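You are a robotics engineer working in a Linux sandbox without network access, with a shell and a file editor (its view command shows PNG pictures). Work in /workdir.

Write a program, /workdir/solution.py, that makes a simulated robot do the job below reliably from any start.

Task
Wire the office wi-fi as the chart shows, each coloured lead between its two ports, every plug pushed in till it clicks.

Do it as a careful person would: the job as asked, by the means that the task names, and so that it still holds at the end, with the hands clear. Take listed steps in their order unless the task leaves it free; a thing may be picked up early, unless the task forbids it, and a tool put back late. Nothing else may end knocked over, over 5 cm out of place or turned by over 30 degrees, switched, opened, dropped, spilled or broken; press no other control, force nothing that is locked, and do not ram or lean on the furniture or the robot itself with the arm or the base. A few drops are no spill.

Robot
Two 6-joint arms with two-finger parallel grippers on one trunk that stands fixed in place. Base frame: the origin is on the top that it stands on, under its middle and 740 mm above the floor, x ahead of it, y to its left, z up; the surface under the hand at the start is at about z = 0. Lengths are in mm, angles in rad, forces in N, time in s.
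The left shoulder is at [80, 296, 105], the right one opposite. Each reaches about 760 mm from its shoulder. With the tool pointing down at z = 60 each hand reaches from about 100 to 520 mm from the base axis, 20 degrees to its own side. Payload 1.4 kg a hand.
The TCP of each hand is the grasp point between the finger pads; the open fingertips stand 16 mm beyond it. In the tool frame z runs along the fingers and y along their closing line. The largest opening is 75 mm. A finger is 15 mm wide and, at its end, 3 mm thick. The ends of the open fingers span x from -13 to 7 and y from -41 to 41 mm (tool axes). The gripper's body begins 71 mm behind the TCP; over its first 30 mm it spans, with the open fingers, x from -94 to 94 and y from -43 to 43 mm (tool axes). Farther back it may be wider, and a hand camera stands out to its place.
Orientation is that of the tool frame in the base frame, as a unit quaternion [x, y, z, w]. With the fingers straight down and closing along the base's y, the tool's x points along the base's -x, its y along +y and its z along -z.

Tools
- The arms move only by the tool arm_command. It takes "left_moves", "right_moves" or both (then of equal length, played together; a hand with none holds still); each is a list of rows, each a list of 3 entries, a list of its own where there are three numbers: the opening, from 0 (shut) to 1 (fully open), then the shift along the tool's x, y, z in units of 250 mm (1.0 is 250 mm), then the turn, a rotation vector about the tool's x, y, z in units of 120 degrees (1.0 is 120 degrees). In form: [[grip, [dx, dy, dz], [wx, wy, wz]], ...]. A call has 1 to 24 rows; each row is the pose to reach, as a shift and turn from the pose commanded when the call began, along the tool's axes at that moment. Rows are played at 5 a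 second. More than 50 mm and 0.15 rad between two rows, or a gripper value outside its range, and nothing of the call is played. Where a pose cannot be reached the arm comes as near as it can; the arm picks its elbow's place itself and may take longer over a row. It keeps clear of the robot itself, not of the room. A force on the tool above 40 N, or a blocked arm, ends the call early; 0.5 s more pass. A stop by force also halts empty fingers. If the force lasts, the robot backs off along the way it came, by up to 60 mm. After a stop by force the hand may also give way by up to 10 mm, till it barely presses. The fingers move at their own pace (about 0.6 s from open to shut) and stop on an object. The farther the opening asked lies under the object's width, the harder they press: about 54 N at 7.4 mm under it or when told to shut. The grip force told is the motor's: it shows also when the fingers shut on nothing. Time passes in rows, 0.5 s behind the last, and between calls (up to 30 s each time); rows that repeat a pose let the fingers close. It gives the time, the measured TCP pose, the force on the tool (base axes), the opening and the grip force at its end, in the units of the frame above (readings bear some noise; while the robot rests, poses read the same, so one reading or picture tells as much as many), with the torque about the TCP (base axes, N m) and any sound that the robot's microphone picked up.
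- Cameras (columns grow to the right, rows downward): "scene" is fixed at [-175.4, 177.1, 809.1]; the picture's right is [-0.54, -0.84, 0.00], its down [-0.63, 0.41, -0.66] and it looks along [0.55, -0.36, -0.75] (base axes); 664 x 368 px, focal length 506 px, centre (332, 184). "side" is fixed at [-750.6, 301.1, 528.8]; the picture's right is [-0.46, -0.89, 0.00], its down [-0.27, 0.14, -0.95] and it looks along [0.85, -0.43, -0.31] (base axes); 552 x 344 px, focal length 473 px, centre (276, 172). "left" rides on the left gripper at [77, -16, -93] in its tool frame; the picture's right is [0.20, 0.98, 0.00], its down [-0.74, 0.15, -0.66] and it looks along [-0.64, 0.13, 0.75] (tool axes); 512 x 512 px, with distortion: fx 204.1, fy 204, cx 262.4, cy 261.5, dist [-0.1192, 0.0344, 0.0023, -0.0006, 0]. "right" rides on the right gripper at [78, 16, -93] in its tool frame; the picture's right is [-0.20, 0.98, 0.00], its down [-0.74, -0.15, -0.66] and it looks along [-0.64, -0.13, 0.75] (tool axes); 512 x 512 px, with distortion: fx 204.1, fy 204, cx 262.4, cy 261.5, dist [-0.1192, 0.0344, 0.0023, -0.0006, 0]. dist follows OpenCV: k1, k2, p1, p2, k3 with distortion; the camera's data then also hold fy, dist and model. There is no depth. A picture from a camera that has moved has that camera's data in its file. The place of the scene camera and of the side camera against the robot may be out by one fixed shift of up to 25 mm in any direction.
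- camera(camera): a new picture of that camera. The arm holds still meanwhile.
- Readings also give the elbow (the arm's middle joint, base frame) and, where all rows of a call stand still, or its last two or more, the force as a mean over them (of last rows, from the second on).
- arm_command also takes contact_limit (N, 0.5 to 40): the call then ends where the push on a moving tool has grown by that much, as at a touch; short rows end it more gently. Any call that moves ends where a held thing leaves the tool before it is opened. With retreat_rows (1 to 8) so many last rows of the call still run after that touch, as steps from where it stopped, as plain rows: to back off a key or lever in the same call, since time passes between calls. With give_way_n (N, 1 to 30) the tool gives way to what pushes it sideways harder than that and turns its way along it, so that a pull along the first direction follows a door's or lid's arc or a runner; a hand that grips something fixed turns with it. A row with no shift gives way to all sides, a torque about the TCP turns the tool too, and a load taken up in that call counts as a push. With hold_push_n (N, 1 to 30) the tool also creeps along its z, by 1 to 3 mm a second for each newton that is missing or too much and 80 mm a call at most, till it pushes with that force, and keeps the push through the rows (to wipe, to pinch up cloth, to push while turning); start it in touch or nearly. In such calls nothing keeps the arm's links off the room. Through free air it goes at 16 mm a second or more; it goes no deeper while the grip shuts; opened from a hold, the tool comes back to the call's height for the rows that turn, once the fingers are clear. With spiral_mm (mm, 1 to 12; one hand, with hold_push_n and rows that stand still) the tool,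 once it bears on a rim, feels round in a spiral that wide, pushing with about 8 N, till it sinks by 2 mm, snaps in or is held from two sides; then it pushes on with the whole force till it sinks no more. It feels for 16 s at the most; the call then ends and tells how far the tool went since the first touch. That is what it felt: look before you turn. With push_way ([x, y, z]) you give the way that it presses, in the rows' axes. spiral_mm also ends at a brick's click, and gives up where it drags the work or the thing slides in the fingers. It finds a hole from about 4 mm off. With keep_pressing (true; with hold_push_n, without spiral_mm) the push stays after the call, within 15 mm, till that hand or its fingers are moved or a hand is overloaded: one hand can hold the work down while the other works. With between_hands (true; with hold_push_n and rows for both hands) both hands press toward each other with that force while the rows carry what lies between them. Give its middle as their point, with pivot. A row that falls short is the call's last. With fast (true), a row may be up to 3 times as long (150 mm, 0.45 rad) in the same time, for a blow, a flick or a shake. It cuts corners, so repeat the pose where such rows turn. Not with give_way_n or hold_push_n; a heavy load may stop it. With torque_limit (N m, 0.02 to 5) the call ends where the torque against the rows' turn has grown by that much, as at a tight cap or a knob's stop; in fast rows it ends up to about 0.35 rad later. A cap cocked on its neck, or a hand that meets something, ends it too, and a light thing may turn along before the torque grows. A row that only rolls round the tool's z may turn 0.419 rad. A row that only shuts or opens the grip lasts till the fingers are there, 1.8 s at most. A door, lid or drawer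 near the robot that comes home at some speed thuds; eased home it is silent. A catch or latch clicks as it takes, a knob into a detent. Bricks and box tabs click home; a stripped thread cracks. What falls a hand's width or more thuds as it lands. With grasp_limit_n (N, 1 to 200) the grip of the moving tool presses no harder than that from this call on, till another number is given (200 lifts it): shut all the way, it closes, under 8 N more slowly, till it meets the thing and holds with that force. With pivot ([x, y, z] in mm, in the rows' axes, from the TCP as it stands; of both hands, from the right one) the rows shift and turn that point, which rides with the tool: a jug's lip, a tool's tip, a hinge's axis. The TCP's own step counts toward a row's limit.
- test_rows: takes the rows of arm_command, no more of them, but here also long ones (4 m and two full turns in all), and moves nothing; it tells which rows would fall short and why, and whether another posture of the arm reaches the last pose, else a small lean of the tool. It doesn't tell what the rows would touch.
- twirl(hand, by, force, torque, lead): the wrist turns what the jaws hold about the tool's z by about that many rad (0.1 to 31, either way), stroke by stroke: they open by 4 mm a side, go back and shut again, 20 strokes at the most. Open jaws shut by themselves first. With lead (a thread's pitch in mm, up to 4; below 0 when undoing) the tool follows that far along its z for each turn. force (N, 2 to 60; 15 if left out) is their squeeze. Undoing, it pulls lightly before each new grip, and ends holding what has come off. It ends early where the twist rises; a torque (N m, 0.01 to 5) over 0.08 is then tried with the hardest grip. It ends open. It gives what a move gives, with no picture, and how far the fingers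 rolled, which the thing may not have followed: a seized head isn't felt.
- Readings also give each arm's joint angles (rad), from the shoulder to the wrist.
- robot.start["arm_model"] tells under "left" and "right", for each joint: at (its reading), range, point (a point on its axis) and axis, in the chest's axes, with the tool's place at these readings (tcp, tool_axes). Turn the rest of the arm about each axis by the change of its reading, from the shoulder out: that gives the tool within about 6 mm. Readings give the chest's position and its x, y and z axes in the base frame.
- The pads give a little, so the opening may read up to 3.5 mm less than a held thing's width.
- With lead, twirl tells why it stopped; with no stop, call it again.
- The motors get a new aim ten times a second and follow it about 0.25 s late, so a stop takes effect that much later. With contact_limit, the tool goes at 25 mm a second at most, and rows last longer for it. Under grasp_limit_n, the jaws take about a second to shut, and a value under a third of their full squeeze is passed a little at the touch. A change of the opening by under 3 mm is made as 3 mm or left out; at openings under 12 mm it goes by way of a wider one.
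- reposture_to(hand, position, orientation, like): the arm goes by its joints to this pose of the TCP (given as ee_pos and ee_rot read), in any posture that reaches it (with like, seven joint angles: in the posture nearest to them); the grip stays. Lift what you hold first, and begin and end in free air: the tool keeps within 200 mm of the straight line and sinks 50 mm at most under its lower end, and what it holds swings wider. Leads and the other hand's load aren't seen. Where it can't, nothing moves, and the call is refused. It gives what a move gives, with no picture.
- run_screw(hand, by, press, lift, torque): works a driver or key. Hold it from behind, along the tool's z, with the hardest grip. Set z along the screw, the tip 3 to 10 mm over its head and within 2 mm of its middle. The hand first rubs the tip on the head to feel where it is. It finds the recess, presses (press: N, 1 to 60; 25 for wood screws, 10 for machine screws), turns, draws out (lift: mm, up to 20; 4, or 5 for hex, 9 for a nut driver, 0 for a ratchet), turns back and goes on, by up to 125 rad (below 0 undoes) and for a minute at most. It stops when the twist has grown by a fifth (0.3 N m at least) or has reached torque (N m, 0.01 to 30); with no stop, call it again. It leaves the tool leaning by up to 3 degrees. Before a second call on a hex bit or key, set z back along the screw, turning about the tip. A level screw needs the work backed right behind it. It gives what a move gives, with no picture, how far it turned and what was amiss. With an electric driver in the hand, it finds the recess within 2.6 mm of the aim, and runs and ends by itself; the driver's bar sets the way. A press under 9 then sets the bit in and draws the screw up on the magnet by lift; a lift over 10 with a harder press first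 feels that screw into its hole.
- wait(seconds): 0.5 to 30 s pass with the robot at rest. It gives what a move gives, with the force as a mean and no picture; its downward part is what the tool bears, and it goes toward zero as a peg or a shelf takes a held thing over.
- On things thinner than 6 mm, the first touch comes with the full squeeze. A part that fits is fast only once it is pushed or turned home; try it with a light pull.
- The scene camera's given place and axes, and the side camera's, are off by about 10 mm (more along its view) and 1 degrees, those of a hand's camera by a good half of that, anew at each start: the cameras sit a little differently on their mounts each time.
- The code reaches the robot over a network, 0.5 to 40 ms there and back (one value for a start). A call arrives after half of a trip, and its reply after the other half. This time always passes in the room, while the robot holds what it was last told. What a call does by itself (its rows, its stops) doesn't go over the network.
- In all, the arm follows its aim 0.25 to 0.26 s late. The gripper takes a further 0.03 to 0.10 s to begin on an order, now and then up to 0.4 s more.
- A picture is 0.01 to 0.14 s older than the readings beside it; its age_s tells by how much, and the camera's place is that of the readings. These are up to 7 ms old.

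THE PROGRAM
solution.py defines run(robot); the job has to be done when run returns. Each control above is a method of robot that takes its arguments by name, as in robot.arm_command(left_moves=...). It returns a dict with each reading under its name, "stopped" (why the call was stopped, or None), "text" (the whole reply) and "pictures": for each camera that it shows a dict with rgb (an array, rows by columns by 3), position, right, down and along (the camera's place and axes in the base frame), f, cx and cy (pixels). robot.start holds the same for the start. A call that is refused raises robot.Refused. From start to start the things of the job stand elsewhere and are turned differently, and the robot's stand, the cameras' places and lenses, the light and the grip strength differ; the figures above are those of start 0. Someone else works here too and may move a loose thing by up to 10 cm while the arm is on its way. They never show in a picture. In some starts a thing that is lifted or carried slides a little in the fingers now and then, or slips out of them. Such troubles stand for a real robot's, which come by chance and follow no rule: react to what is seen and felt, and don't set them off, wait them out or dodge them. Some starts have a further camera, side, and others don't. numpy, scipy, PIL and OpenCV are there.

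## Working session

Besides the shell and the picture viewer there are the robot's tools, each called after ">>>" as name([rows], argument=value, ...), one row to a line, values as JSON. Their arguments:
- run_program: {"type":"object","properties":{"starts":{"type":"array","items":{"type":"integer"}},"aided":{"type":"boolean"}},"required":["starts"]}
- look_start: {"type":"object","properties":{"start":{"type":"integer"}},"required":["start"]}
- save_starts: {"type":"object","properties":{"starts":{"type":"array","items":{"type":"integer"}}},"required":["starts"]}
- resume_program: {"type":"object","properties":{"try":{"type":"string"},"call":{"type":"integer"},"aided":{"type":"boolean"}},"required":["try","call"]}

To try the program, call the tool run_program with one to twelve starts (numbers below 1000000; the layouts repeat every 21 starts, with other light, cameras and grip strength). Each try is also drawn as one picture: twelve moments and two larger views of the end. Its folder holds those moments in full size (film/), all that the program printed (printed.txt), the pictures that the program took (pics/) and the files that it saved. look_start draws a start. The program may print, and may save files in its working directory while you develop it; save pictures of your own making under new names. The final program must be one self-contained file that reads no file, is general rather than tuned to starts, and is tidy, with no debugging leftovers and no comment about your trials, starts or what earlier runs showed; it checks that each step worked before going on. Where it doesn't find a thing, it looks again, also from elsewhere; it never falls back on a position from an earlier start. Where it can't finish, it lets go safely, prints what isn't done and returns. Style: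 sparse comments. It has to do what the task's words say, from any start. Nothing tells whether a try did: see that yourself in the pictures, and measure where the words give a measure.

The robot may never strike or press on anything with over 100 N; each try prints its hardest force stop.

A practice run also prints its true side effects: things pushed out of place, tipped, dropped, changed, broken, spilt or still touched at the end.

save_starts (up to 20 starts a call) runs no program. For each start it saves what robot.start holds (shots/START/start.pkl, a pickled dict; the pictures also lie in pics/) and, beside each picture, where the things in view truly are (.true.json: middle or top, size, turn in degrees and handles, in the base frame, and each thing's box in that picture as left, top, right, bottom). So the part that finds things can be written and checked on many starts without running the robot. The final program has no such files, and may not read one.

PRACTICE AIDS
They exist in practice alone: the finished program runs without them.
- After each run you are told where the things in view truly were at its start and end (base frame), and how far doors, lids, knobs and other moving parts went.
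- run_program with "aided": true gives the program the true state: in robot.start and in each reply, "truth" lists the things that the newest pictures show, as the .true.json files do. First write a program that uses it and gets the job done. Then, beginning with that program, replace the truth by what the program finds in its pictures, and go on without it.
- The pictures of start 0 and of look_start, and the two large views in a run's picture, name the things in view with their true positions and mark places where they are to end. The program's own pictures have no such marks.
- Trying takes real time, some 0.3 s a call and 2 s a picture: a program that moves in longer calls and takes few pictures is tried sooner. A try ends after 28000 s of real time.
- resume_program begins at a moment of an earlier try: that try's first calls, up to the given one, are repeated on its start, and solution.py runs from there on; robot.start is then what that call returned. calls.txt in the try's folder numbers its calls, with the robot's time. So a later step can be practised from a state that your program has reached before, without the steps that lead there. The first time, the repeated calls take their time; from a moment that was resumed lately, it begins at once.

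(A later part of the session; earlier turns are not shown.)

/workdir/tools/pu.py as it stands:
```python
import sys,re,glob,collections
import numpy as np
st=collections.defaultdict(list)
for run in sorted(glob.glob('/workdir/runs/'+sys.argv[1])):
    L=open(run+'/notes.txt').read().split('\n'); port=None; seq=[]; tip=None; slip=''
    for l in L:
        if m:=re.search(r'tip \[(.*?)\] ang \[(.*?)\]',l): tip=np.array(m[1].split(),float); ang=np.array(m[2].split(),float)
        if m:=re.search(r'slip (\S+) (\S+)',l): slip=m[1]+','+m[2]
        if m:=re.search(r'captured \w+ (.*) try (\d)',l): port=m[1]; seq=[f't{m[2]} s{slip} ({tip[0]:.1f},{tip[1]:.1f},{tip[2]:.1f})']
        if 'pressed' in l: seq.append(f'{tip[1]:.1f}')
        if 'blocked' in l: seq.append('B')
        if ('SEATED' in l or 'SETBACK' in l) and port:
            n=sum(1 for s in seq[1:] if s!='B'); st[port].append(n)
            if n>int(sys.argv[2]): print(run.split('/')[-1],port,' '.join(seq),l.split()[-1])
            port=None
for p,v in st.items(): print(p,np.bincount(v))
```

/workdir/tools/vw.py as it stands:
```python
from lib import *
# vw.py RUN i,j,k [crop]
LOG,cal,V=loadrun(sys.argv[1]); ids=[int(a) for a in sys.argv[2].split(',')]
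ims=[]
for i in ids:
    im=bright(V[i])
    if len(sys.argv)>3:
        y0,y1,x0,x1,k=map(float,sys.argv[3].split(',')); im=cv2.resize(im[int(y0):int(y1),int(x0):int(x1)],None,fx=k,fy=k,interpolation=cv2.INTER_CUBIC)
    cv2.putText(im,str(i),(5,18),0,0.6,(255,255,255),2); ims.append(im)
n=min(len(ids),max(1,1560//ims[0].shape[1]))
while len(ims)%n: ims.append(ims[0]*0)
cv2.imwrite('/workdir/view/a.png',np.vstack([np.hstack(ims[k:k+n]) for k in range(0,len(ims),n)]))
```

>>> run_program(starts=[64,65,68,69,73,74,75,76,77,78,79,87])

```text
start 64: the program ran to its end; ended at 346 s after 234 calls; force stops 0; side effects: none; picture: runs/019_start64/film.png
truly, at the start (base frame, mm): red lead middle [149.0, -175.0, 3.0]; red plug middle [254.0, -262.0, 6.0], turned -122.0 degrees; red plug middle [274.0, -230.0, 6.0], turned -122.0 degrees; yellow lead middle [142.0, -18.0, 3.0]; yellow plug middle [225.0, -104.0, 6.0], turned -127.0 degrees; yellow plug middle [248.0, -74.0, 6.0], turned -127.0 degrees; blue lead middle [484.0, -303.0, 3.0]; blue plug middle [386.0, -242.0, 6.0], turned 57.0 degrees; blue plug middle [407.0, -210.0, 6.0], turned 57.0 degrees; green lead middle [397.0, -445.0, 3.0]; green plug middle [312.0, -334.0, 6.0], turned 29.0 degrees; green plug middle [346.0, -316.0, 6.0], turned 29.0 degrees; wiring chart middle [532.0, 14.0, 163.0], turned -44.0 degrees
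truly, at the end (base frame, mm): red lead middle [136.0, -94.0, 19.0]; red plug middle [300.0, -88.0, 39.0], turned -45.0 degrees; red plug middle [131.0, 82.0, 38.0], turned -46.0 degrees; yellow lead middle [194.0, -127.0, 22.0]; yellow plug middle [339.0, -124.0, 38.0], turned -47.0 degrees; yellow plug middle [218.0, -2.0, 38.0], turned -45.0 degrees; blue lead middle [373.0, -291.0, 21.0]; blue plug middle [500.0, -285.0, 38.0], turned -45.0 degrees; blue plug middle [378.0, -162.0, 38.0], turned -45.0 degrees; green lead middle [419.0, -374.0, 19.0]; green plug middle [416.0, -200.0, 38.0], turned -45.0 degrees; green plug middle [592.0, -377.0, 38.0], turned -45.0 degrees; wiring chart middle [532.0, 14.0, 163.0], turned -44.0 degrees
All four leads are plugged in.

start 65: the program ran to its end; ended at 390 s after 275 calls; force stops 0; side effects: none; picture: runs/019_start65/film.png
truly, at the start (base frame, mm): red lead middle [118.0, -159.0, 3.0]; red plug middle [188.0, -277.0, 6.0], turned -142.0 degrees; red plug middle [218.0, -254.0, 6.0], turned -142.0 degrees; yellow lead middle [182.0, -120.0, 3.0]; yellow plug middle [271.0, -199.0, 6.0], turned -122.0 degrees; yellow plug middle [291.0, -166.0, 6.0], turned -122.0 degrees; blue lead middle [465.0, -284.0, 3.0]; blue plug middle [376.0, -210.0, 6.0], turned 49.0 degrees; blue plug middle [401.0, -182.0, 6.0], turned 49.0 degrees; green lead middle [479.0, -460.0, 3.0]; green plug middle [367.0, -379.0, 6.0], turned 46.0 degrees; green plug middle [393.0, -352.0, 6.0], turned 46.0 degrees; wiring chart middle [505.0, 54.0, 163.0], turned -43.0 degrees
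truly, at the end (base frame, mm): red lead middle [130.0, -88.0, 20.0]; red plug middle [300.0, -88.0, 38.0], turned -45.0 degrees; red plug middle [131.0, 82.0, 38.0], turned -44.0 degrees; yellow lead middle [201.0, -140.0, 20.0]; yellow plug middle [340.0, -124.0, 38.0], turned -45.0 degrees; yellow plug middle [218.0, -2.0, 38.0], turned -45.0 degrees; blue lead middle [373.0, -292.0, 21.0]; blue plug middle [500.0, -285.0, 38.0], turned -45.0 degrees; blue plug middle [378.0, -163.0, 38.0], turned -43.0 degrees; green lead middle [419.0, -374.0, 20.0]; green plug middle [416.0, -201.0, 38.0], turned -45.0 degrees; green plug middle [592.0, -377.0, 38.0], turned -45.0 degrees; wiring chart middle [505.0, 54.0, 163.0], turned -43.0 degrees
All four leads are plugged in.

start 68: the program ran to its end; ended at 401 s after 281 calls; force stops 0; side effects: none; picture: runs/019_start68/film.png
truly, at the start (base frame, mm): red lead middle [138.0, -120.0, 3.0]; red plug middle [215.0, -234.0, 6.0], turned -138.0 degrees; red plug middle [243.0, -209.0, 6.0], turned -138.0 degrees; yellow lead middle [193.0, -20.0, 3.0]; yellow plug middle [267.0, -112.0, 6.0], turned -134.0 degrees; yellow plug middle [294.0, -85.0, 6.0], turned -134.0 degrees; blue lead middle [516.0, -377.0, 3.0]; blue plug middle [415.0, -314.0, 6.0], turned 49.0 degrees; blue plug middle [440.0, -285.0, 6.0], turned 49.0 degrees; green lead middle [332.0, -430.0, 3.0]; green plug middle [264.0, -309.0, 6.0], turned 21.0 degrees; green plug middle [299.0, -295.0, 6.0], turned 21.0 degrees; wiring chart middle [541.0, 17.0, 163.0], turned -45.0 degrees
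truly, at the end (base frame, mm): red lead middle [133.0, -91.0, 18.0]; red plug middle [300.0, -88.0, 38.0], turned -45.0 degrees; red plug middle [131.0, 82.0, 38.0], turned -44.0 degrees; yellow lead middle [209.0, -128.0, 24.0]; yellow plug middle [218.0, -2.0, 38.0], turned -45.0 degrees; yellow plug middle [339.0, -124.0, 38.0], turned -47.0 degrees; blue lead middle [362.0, -300.0, 20.0]; blue plug middle [378.0, -162.0, 38.0], turned -45.0 degrees; blue plug middle [500.0, -285.0, 37.0], turned -45.0 degrees; green lead middle [419.0, -374.0, 19.0]; green plug middle [416.0, -201.0, 38.0], turned -45.0 degrees; green plug middle [592.0, -377.0, 38.0], turned -45.0 degrees; wiring chart middle [541.0, 17.0, 163.0], turned -45.0 degrees
Setback: the plug did not go home.
All four leads are plugged in.

start 69: the program ran to its end; ended at 564 s after 355 calls; force stops 0; side effects: none; picture: runs/019_start69/film.png
truly, at the start (base frame, mm): red lead middle [189.0, -141.0, 3.0]; red plug middle [211.0, -277.0, 6.0], turned -162.0 degrees; red plug middle [247.0, -265.0, 6.0], turned -160.0 degrees; yellow lead middle [232.0, -120.0, 5.0]; yellow plug middle [297.0, -220.0, 6.0], turned -139.0 degrees; yellow plug middle [318.0, -201.0, 6.0], turned -142.0 degrees; blue lead middle [455.0, -346.0, 4.0]; blue plug middle [379.0, -254.0, 6.0], turned 32.0 degrees; blue plug middle [411.0, -235.0, 6.0], turned 29.0 degrees; green lead middle [496.0, -414.0, 3.0]; green plug middle [361.0, -378.0, 6.0], turned 66.0 degrees; green plug middle [377.0, -346.0, 7.0], turned 69.0 degrees; wiring chart middle [541.0, 17.0, 163.0], turned -45.0 degrees
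truly, at the end (base frame, mm): red lead middle [142.0, -83.0, 20.0]; red plug middle [300.0, -88.0, 38.0], turned -45.0 degrees; red plug middle [131.0, 82.0, 38.0], turned -44.0 degrees; yellow lead middle [201.0, -140.0, 20.0]; yellow plug middle [339.0, -124.0, 38.0], turned -47.0 degrees; yellow plug middle [217.0, -2.0, 38.0], turned -45.0 degrees; blue lead middle [376.0, -314.0, 20.0]; blue plug middle [377.0, -166.0, 38.0], turned -38.0 degrees; blue plug middle [500.0, -285.0, 38.0], turned -45.0 degrees; green lead middle [463.0, -299.0, 23.0]; green plug middle [416.0, -200.0, 38.0], turned -45.0 degrees; green plug middle [592.0, -376.0, 38.0], turned -46.0 degrees; wiring chart middle [541.0, 17.0, 163.0], turned -45.0 degrees
Setback: the plug did not go home.
All four leads are plugged in.

start 73: the program ran to its end; ended at 390 s after 256 calls; force stops 0; side effects: none; picture: runs/019_start73/film.png
truly, at the start (base frame, mm): red lead middle [132.0, -131.0, 3.0]; red plug middle [220.0, -236.0, 6.0], turned -132.0 degrees; red plug middle [246.0, -208.0, 6.0], turned -132.0 degrees; yellow lead middle [164.0, -8.0, 3.0]; yellow plug middle [248.0, -93.0, 6.0], turned -126.0 degrees; yellow plug middle [270.0, -62.0, 6.0], turned -126.0 degrees; blue lead middle [492.0, -382.0, 3.0]; blue plug middle [408.0, -298.0, 6.0], turned 36.0 degrees; blue plug middle [438.0, -276.0, 6.0], turned 36.0 degrees; green lead middle [396.0, -473.0, 3.0]; green plug middle [322.0, -355.0, 6.0], turned 24.0 degrees; green plug middle [356.0, -340.0, 6.0], turned 24.0 degrees; wiring chart middle [537.0, 19.0, 163.0], turned -45.0 degrees
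truly, at the end (base frame, mm): red lead middle [130.0, -88.0, 19.0]; red plug middle [300.0, -87.0, 38.0], turned -45.0 degrees; red plug middle [131.0, 82.0, 38.0], turned -44.0 degrees; yellow lead middle [209.0, -131.0, 21.0]; yellow plug middle [218.0, -2.0, 38.0], turned -45.0 degrees; yellow plug middle [340.0, -124.0, 38.0], turned -45.0 degrees; blue lead middle [371.0, -302.0, 20.0]; blue plug middle [378.0, -163.0, 38.0], turned -45.0 degrees; blue plug middle [500.0, -285.0, 38.0], turned -45.0 degrees; green lead middle [419.0, -374.0, 18.0]; green plug middle [416.0, -200.0, 38.0], turned -45.0 degrees; green plug middle [592.0, -376.0, 38.0], turned -45.0 degrees; wiring chart middle [537.0, 19.0, 163.0], turned -45.0 degrees
Setback: the plug did not go home.
All four leads are plugged in.

start 74: the program ran to its end; ended at 370 s after 248 calls; force stops 0; side effects: none; picture: runs/019_start74/film.png
truly, at the start (base frame, mm): red lead middle [117.0, -38.0, 3.0]; red plug middle [150.0, -172.0, 6.0], turned -158.0 degrees; red plug middle [185.0, -158.0, 6.0], turned -158.0 degrees; yellow lead middle [253.0, -100.0, 3.0]; yellow plug middle [269.0, -218.0, 6.0], turned -163.0 degrees; yellow plug middle [306.0, -207.0, 6.0], turned -163.0 degrees; blue lead middle [513.0, -391.0, 3.0]; blue plug middle [428.0, -308.0, 6.0], turned 37.0 degrees; blue plug middle [458.0, -285.0, 6.0], turned 37.0 degrees; green lead middle [351.0, -479.0, 3.0]; green plug middle [286.0, -357.0, 6.0], turned 20.0 degrees; green plug middle [322.0, -344.0, 6.0], turned 20.0 degrees; wiring chart middle [549.0, 0.0, 163.0], turned -41.0 degrees
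truly, at the end (base frame, mm): red lead middle [139.0, -81.0, 27.0]; red plug middle [300.0, -88.0, 39.0], turned -122.0 degrees; red plug middle [132.0, 81.0, 38.0], turned -43.0 degrees; yellow lead middle [235.0, -74.0, 26.0]; yellow plug middle [340.0, -124.0, 38.0], turned -45.0 degrees; yellow plug middle [217.0, -2.0, 38.0], turned -45.0 degrees; blue lead middle [363.0, -300.0, 20.0]; blue plug middle [378.0, -162.0, 38.0], turned -45.0 degrees; blue plug middle [500.0, -284.0, 38.0], turned -45.0 degrees; green lead middle [419.0, -374.0, 20.0]; green plug middle [416.0, -200.0, 38.0], turned -45.0 degrees; green plug middle [592.0, -376.0, 38.0], turned -45.0 degrees; wiring chart middle [549.0, 0.0, 163.0], turned -41.0 degrees
All four leads are plugged in.

start 75: the program ran to its end; ended at 489 s after 338 calls; force stops 0; side effects: none; picture: runs/019_start75/film.png
truly, at the start (base frame, mm): red lead middle [160.0, -14.0, 3.0]; red plug middle [197.0, -147.0, 6.0], turned -157.0 degrees; red plug middle [232.0, -132.0, 6.0], turned -157.0 degrees; yellow lead middle [270.0, -20.0, 3.0]; yellow plug middle [312.0, -119.0, 6.0], turned -168.0 degrees; yellow plug middle [349.0, -111.0, 6.0], turned -168.0 degrees; blue lead middle [462.0, -289.0, 3.0]; blue plug middle [403.0, -186.0, 6.0], turned 20.0 degrees; blue plug middle [438.0, -173.0, 6.0], turned 19.0 degrees; green lead middle [439.0, -379.0, 3.0]; green plug middle [312.0, -325.0, 6.0], turned 60.0 degrees; green plug middle [331.0, -292.0, 6.0], turned 57.0 degrees; wiring chart middle [575.0, 50.0, 163.0], turned -45.0 degrees
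truly, at the end (base frame, mm): red lead middle [161.0, -47.0, 32.0]; red plug middle [335.0, -52.0, 38.0], turned -119.0 degrees; red plug middle [167.0, 117.0, 38.0], turned -45.0 degrees; yellow lead middle [199.0, -55.0, 20.0]; yellow plug middle [252.0, 33.0, 38.0], turned -46.0 degrees; yellow plug middle [283.0, 5.0, 13.0], turned -116.0 degrees; blue lead middle [408.0, -255.0, 21.0]; blue plug middle [536.0, -249.0, 38.0], turned -45.0 degrees; blue plug middle [413.0, -127.0, 38.0], turned -45.0 degrees; green lead middle [454.0, -339.0, 19.0]; green plug middle [452.0, -165.0, 38.0], turned -45.0 degrees; green plug middle [627.0, -341.0, 38.0], turned -45.0 degrees; wiring chart middle [575.0, 50.0, 163.0], turned -45.0 degrees
Setback: the plug lies out of reach.
Setback: the plug lies out of reach.
Setback: the plug lies out of reach.
Not done: no plug is home in router WAN.

start 76: the program ran to its end; ended at 365 s after 240 calls; force stops 0; side effects: none; picture: runs/019_start76/film.png
truly, at the start (base frame, mm): red lead middle [135.0, -150.0, 3.0]; red plug middle [211.0, -265.0, 6.0], turned -139.0 degrees; red plug middle [239.0, -240.0, 6.0], turned -139.0 degrees; yellow lead middle [156.0, 27.0, 3.0]; yellow plug middle [223.0, -66.0, 6.0], turned -146.0 degrees; yellow plug middle [254.0, -45.0, 6.0], turned -146.0 degrees; blue lead middle [354.0, -313.0, 3.0]; blue plug middle [275.0, -224.0, 6.0], turned 33.0 degrees; blue plug middle [307.0, -204.0, 6.0], turned 33.0 degrees; green lead middle [393.0, -456.0, 3.0]; green plug middle [294.0, -358.0, 6.0], turned 38.0 degrees; green plug middle [324.0, -335.0, 6.0], turned 38.0 degrees; wiring chart middle [541.0, 17.0, 163.0], turned -45.0 degrees
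truly, at the end (base frame, mm): red lead middle [130.0, -88.0, 20.0]; red plug middle [300.0, -88.0, 39.0], turned -45.0 degrees; red plug middle [131.0, 82.0, 38.0], turned -44.0 degrees; yellow lead middle [212.0, -132.0, 21.0]; yellow plug middle [217.0, -3.0, 38.0], turned -44.0 degrees; yellow plug middle [340.0, -124.0, 38.0], turned -45.0 degrees; blue lead middle [363.0, -300.0, 20.0]; blue plug middle [378.0, -162.0, 38.0], turned -45.0 degrees; blue plug middle [500.0, -284.0, 38.0], turned -45.0 degrees; green lead middle [419.0, -374.0, 19.0]; green plug middle [416.0, -200.0, 38.0], turned -45.0 degrees; green plug middle [592.0, -376.0, 38.0], turned -45.0 degrees; wiring chart middle [541.0, 17.0, 163.0], turned -45.0 degrees
All four leads are plugged in.

start 77: the program ran to its end; ended at 796 s after 501 calls; force stops 0; side effects: none; picture: runs/019_start77/film.png
truly, at the start (base frame, mm): red lead middle [158.0, -179.0, 3.0]; red plug middle [237.0, -292.0, 6.0], turned -137.0 degrees; red plug middle [265.0, -266.0, 6.0], turned -137.0 degrees; yellow lead middle [216.0, -98.0, 3.0]; yellow plug middle [281.0, -199.0, 6.0], turned -138.0 degrees; yellow plug middle [309.0, -174.0, 6.0], turned -138.0 degrees; blue lead middle [440.0, -371.0, 3.0]; blue plug middle [398.0, -256.0, 6.0], turned 10.0 degrees; blue plug middle [437.0, -256.0, 6.0], turned 15.0 degrees; green lead middle [465.0, -461.0, 4.0]; green plug middle [348.0, -383.0, 6.0], turned 49.0 degrees; green plug middle [377.0, -356.0, 6.0], turned 49.0 degrees; wiring chart middle [537.0, 12.0, 163.0], turned -45.0 degrees
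truly, at the end (base frame, mm): red lead middle [128.0, -88.0, 18.0]; red plug middle [298.0, -88.0, 38.0], turned -47.0 degrees; red plug middle [131.0, 81.0, 38.0], turned -43.0 degrees; yellow lead middle [236.0, -123.0, 30.0]; yellow plug middle [217.0, -3.0, 38.0], turned -43.0 degrees; yellow plug middle [339.0, -125.0, 38.0], turned -44.0 degrees; blue lead middle [363.0, -300.0, 20.0]; blue plug middle [378.0, -162.0, 38.0], turned -45.0 degrees; blue plug middle [500.0, -284.0, 38.0], turned -45.0 degrees; green lead middle [418.0, -374.0, 19.0]; green plug middle [416.0, -200.0, 38.0], turned -45.0 degrees; green plug middle [591.0, -377.0, 38.0], turned -46.0 degrees; wiring chart middle [537.0, 12.0, 163.0], turned -45.0 degrees
Setback: the plug did not go home.
Setback: the plug did not go home.
Setback: the plug did not go home.
Setback: the plug did not go home.
Setback: the plug did not go home.
Setback: the plug did not go home.
Setback: the fingers met something on their way down.
Setback: the plug did not go home.
All four leads are plugged in.

start 78: the program ran to its end; ended at 406 s after 285 calls; force stops 0; side effects: none; picture: runs/019_start78/film.png
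truly, at the start (base frame, mm): red lead middle [155.0, -149.0, 3.0]; red plug middle [198.0, -279.0, 6.0], turned -154.0 degrees; red plug middle [232.0, -263.0, 6.0], turned -154.0 degrees; yellow lead middle [229.0, -112.0, 3.0]; yellow plug middle [281.0, -220.0, 6.0], turned -145.0 degrees; yellow plug middle [312.0, -198.0, 6.0], turned -145.0 degrees; blue lead middle [473.0, -312.0, 3.0]; blue plug middle [392.0, -225.0, 6.0], turned 34.0 degrees; blue plug middle [423.0, -204.0, 6.0], turned 35.0 degrees; green lead middle [406.0, -428.0, 3.0]; green plug middle [316.0, -323.0, 6.0], turned 33.0 degrees; green plug middle [348.0, -302.0, 6.0], turned 33.0 degrees; wiring chart middle [469.0, 72.0, 163.0], turned -46.0 degrees
truly, at the end (base frame, mm): red lead middle [130.0, -88.0, 20.0]; red plug middle [300.0, -88.0, 38.0], turned -45.0 degrees; red plug middle [131.0, 82.0, 38.0], turned -44.0 degrees; yellow lead middle [201.0, -140.0, 20.0]; yellow plug middle [339.0, -124.0, 38.0], turned -46.0 degrees; yellow plug middle [218.0, -2.0, 38.0], turned -45.0 degrees; blue lead middle [378.0, -280.0, 18.0]; blue plug middle [500.0, -285.0, 38.0], turned -45.0 degrees; blue plug middle [378.0, -162.0, 38.0], turned -45.0 degrees; green lead middle [419.0, -374.0, 19.0]; green plug middle [416.0, -201.0, 38.0], turned -45.0 degrees; green plug middle [592.0, -376.0, 38.0], turned -45.0 degrees; wiring chart middle [469.0, 72.0, 163.0], turned -46.0 degrees
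Setback: the arm was stopped on its way.
All four leads are plugged in.

start 79: the program ran to its end; ended at 349 s after 224 calls; force stops 0; side effects: none; picture: runs/019_start79/film.png
truly, at the start (base frame, mm): red lead middle [123.0, -21.0, 3.0]; red plug middle [146.0, -156.0, 6.0], turned -162.0 degrees; red plug middle [182.0, -145.0, 6.0], turned -162.0 degrees; yellow lead middle [230.0, -94.0, 3.0]; yellow plug middle [293.0, -195.0, 6.0], turned -139.0 degrees; yellow plug middle [322.0, -170.0, 6.0], turned -139.0 degrees; blue lead middle [486.0, -377.0, 3.0]; blue plug middle [394.0, -301.0, 6.0], turned 41.0 degrees; blue plug middle [423.0, -276.0, 6.0], turned 41.0 degrees; green lead middle [292.0, -383.0, 3.0]; green plug middle [243.0, -254.0, 6.0], turned 13.0 degrees; green plug middle [280.0, -245.0, 6.0], turned 13.0 degrees; wiring chart middle [578.0, -31.0, 163.0], turned -42.0 degrees
truly, at the end (base frame, mm): red lead middle [137.0, -82.0, 28.0]; red plug middle [300.0, -87.0, 38.0], turned 165.0 degrees; red plug middle [132.0, 81.0, 38.0], turned -44.0 degrees; yellow lead middle [199.0, -138.0, 20.0]; yellow plug middle [339.0, -124.0, 38.0], turned -46.0 degrees; yellow plug middle [217.0, -2.0, 38.0], turned -46.0 degrees; blue lead middle [362.0, -300.0, 20.0]; blue plug middle [378.0, -162.0, 38.0], turned -45.0 degrees; blue plug middle [500.0, -284.0, 38.0], turned -45.0 degrees; green lead middle [419.0, -374.0, 19.0]; green plug middle [416.0, -200.0, 38.0], turned -45.0 degrees; green plug middle [592.0, -376.0, 38.0], turned -45.0 degrees; wiring chart middle [578.0, -31.0, 163.0], turned -42.0 degrees
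All four leads are plugged in.

start 87: the program ran to its end; ended at 497 s after 383 calls; force stops 0; side effects: none; picture: runs/019_start87/film.png
truly, at the start (base frame, mm): red lead middle [191.0, -141.0, 4.0]; red plug middle [219.0, -277.0, 6.0], turned -164.0 degrees; red plug middle [245.0, -263.0, 6.0], turned -163.0 degrees; yellow lead middle [208.0, -54.0, 5.0]; yellow plug middle [281.0, -140.0, 6.0], turned -128.0 degrees; yellow plug middle [302.0, -131.0, 6.0], turned -138.0 degrees; blue lead middle [471.0, -288.0, 3.0]; blue plug middle [380.0, -217.0, 6.0], turned 51.0 degrees; blue plug middle [404.0, -187.0, 6.0], turned 51.0 degrees; green lead middle [445.0, -407.0, 3.0]; green plug middle [323.0, -342.0, 6.0], turned 54.0 degrees; green plug middle [345.0, -311.0, 6.0], turned 54.0 degrees; wiring chart middle [541.0, 17.0, 163.0], turned -45.0 degrees
truly, at the end (base frame, mm): red lead middle [152.0, -46.0, 24.0]; red plug middle [300.0, -88.0, 38.0], turned -45.0 degrees; red plug middle [132.0, 81.0, 38.0], turned -43.0 degrees; yellow lead middle [208.0, -88.0, 23.0]; yellow plug middle [217.0, -2.0, 38.0], turned -45.0 degrees; yellow plug middle [339.0, -124.0, 38.0], turned -47.0 degrees; blue lead middle [373.0, -291.0, 21.0]; blue plug middle [500.0, -285.0, 38.0], turned -45.0 degrees; blue plug middle [378.0, -162.0, 38.0], turned -45.0 degrees; green lead middle [419.0, -374.0, 19.0]; green plug middle [416.0, -200.0, 38.0], turned -45.0 degrees; green plug middle [592.0, -376.0, 38.0], turned -45.0 degrees; wiring chart middle [541.0, 17.0, 163.0], turned -45.0 degrees
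Setback: the plug is not where it was seen.
All four leads are plugged in.
```

```bash
cd /workdir/tools; python sm.py '019*' | cut -c1-1000; python pu.py '019*' 2; grep -h " foot " ../runs/019*/notes.txt | sed -E 's/ +/ /g' | cut -d' ' -f3- | paste -sd' '
```

```text
019_start64 346s | R0 OK | Y11 OK | Y17 OK | R23 OK | G29 lay | G33 OK | B39 lay | B43 OK | B49 OK | G56 OK
019_start65 390s | R0 OK | Y11 OK | Y17 OK | R23 x x w2 lay | R28 p p OK | G35 lay | G39 OK | B45 OK | B51 OK | G58 lay | G63 OK
019_start68 401s | R0 OK | Y11 OK | Y17 OK | R24 lay | R29 OK | G35 !plug did not go home! lay | G40 OK | B46 lay | B50 t1 OK | B56 OK | G62 lay | G66 OK
019_start69 564s | R0 OK | Y11 OK | Y17 OK | R24 lay | R29 OK | G35 lay | G39 OK | B46 OK | B52 OK | G58 OFF !plug did not go home! lay POP [access point LAN inf True] | G73 OK [access point LAN inf False] | B87 OK
019_start73 390s | R0 t1 OK | Y11 OK | Y17 OK | R23 !plug did not go home! lay | R28 OK | G34 lay | G38 OFF p OK | B44 OK | B50 OK | G56 lay | G60 OK
019_start74 370s | R0 OK | Y11 OK | Y17 OK | R23 lay | R28 OK | G34 OK | B40 OK | B46 OK | G53 lay | G57 t2 OK
019_start75 489s | R0 OK | Y11 lay | Y15 OK | Y21 !plug lies out of reach! [router WAN inf False] | R25 x lay | R30 lay | R34 OK | G40 lay | G44 OK | B50 t1 OK | B56 OK | G63 lay | G67 OFF t2 OK [router WAN inf False] | Y81 !plug lies out of reach! [router WAN inf False] [router WAN inf False] | Y94 !plug lies out of reach! [router WAN inf False] OFF [router WAN inf False]
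019_start76 365s | R0 OK | Y11 OK | Y17 t2 OK | R24 OK | G31 lay | G35 OK | B41 OK | B47 OK | G53 lay | G57 OK
019_start77 796s | R0 !plug did not go home! lay | R10 p OK | Y16 !plug did not go home! lay | Y21 !plug did not go home! lay | Y26 !plug did not go home! lay | Y31 p OK | Y37 lay | Y43 OK | R49 !plug did not go home! lay | R55 !plug did not go home! lay OFF | R60 !fingers met something on the! | R66 OFF OFF !plug did not go home! lay | R76 t1 OK | G82 lay | G86 OFF OK | B92 t7 OK | B100 OK | G106 lay | G111 t1 OK [print server LAN 3 True]
019_start78 406s | R0 OK | Y11 OK | Y17 OK | R24 lay | R29 OK | G35 OK | B41 t2 OK | B48 OK | G55 w7 lay !arm was stopped on its way! | G59 w3 lay | G63 w3 lay | G69 OK
019_start79 349s | R0 t1 OK | Y11 OK | Y17 OK | R24 OK | G30 OK | B36 lay | B40 t2 OK | B47 OK | G53 OK
019_start87 497s | R0 OK | Y11 OK | Y17 OK | R23 x x lay | R31 x !plug is not where it was see! | R37 w2 lay | R41 x w2 lay | R49 w2 lay | R54 OK | G60 lay | G64 OK | B70 OK | B76 OK | G83 lay | G88 OK
019_start65 router 12 V IN t0 s-0.5,-6.0 (-0.9,4.4,1.4) B 6.3 B 6.9 B 7.6 True
power unit 12 V OUT [ 0 11  1]
fibre modem LAN [ 0 11  1]
router WAN [ 0 11]
router 12 V IN [ 0 11  0  1]
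print server LAN [ 0 11  1]
access point LAN [ 0 13]
router LAN 1 [ 0 12]
router LAN 2 [ 0 12]
[-350.29 -159.39] [-356.29 -163.39] [-342.71 -155.74] [-358.71 -163.74] [-353.55 -157.89] [-355.55 -163.89] [-367.6 -171.61] [-355.6 -163.61] [-367.87 -172.86] [-357.87 -164.86] [-366.1 -174.67] [-356.1 -162.67] [-350.64 -160.81] [-356.64 -164.81] [-347.68 -204.14] [-355.68 -214.14] [-347.55 -204.9 ] [-357.55 -214.9 ] [-347.66 -205.38] [-357.66 -215.38] [-354.02 -164.63] [-356.02 -164.63] [-341.51 -154.23] [-355.51 -164.23] [-350.87 -157.95] [-356.87 -163.95] [-353.29 -165.48] [-355.29 -163.48] [-339.5 -153.21] [-355.5 -163.21]
```

```bash
cd /workdir/tools; grep -E "INSPECT|standing|pop" ../runs/019_start69/notes.txt | tail -22 | sed -E 's/ +/ /g' | cut -c1-100; grep -B3 "INSPECT router LAN 1" ../runs/019_start69/notes.txt | grep -o "view [0-9]*" | paste -sd' '; grep -c "view [0-9]* marks" ../runs/019_start69/notes.txt;  python vw.py 019_start69 57,58,61,62,63,74,88,92,93 >/dev/null
```

```text
[289] standing out green -1 0.1
[289] INSPECT router LAN 2 -1 True
[291] standing out blue 8 0.85
[291] INSPECT access point LAN inf False
[293] standing out green 1 0.01
[293] INSPECT print server LAN 1 True
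[325] standing out red 1 0.01
[325] INSPECT power unit 12 V OUT 1 True
[327] standing out yellow 1 0.02
[327] INSPECT fibre modem LAN 1 True
[329] standing out red 1 0.04
[329] INSPECT router 12 V IN 1 True
[329] standing out yellow 2 0.04
[329] INSPECT router WAN 2 True
[331] standing out blue 0 0.12
[331] INSPECT router LAN 1 0 True
[331] standing out green 0 0.11
[331] INSPECT router LAN 2 0 True
[333] standing out blue 0 0.01
[333] INSPECT access point LAN 0 True
[335] standing out green -1 0.01
[335] INSPECT print server LAN -1 True
view 69 view 84 view 101
99
```

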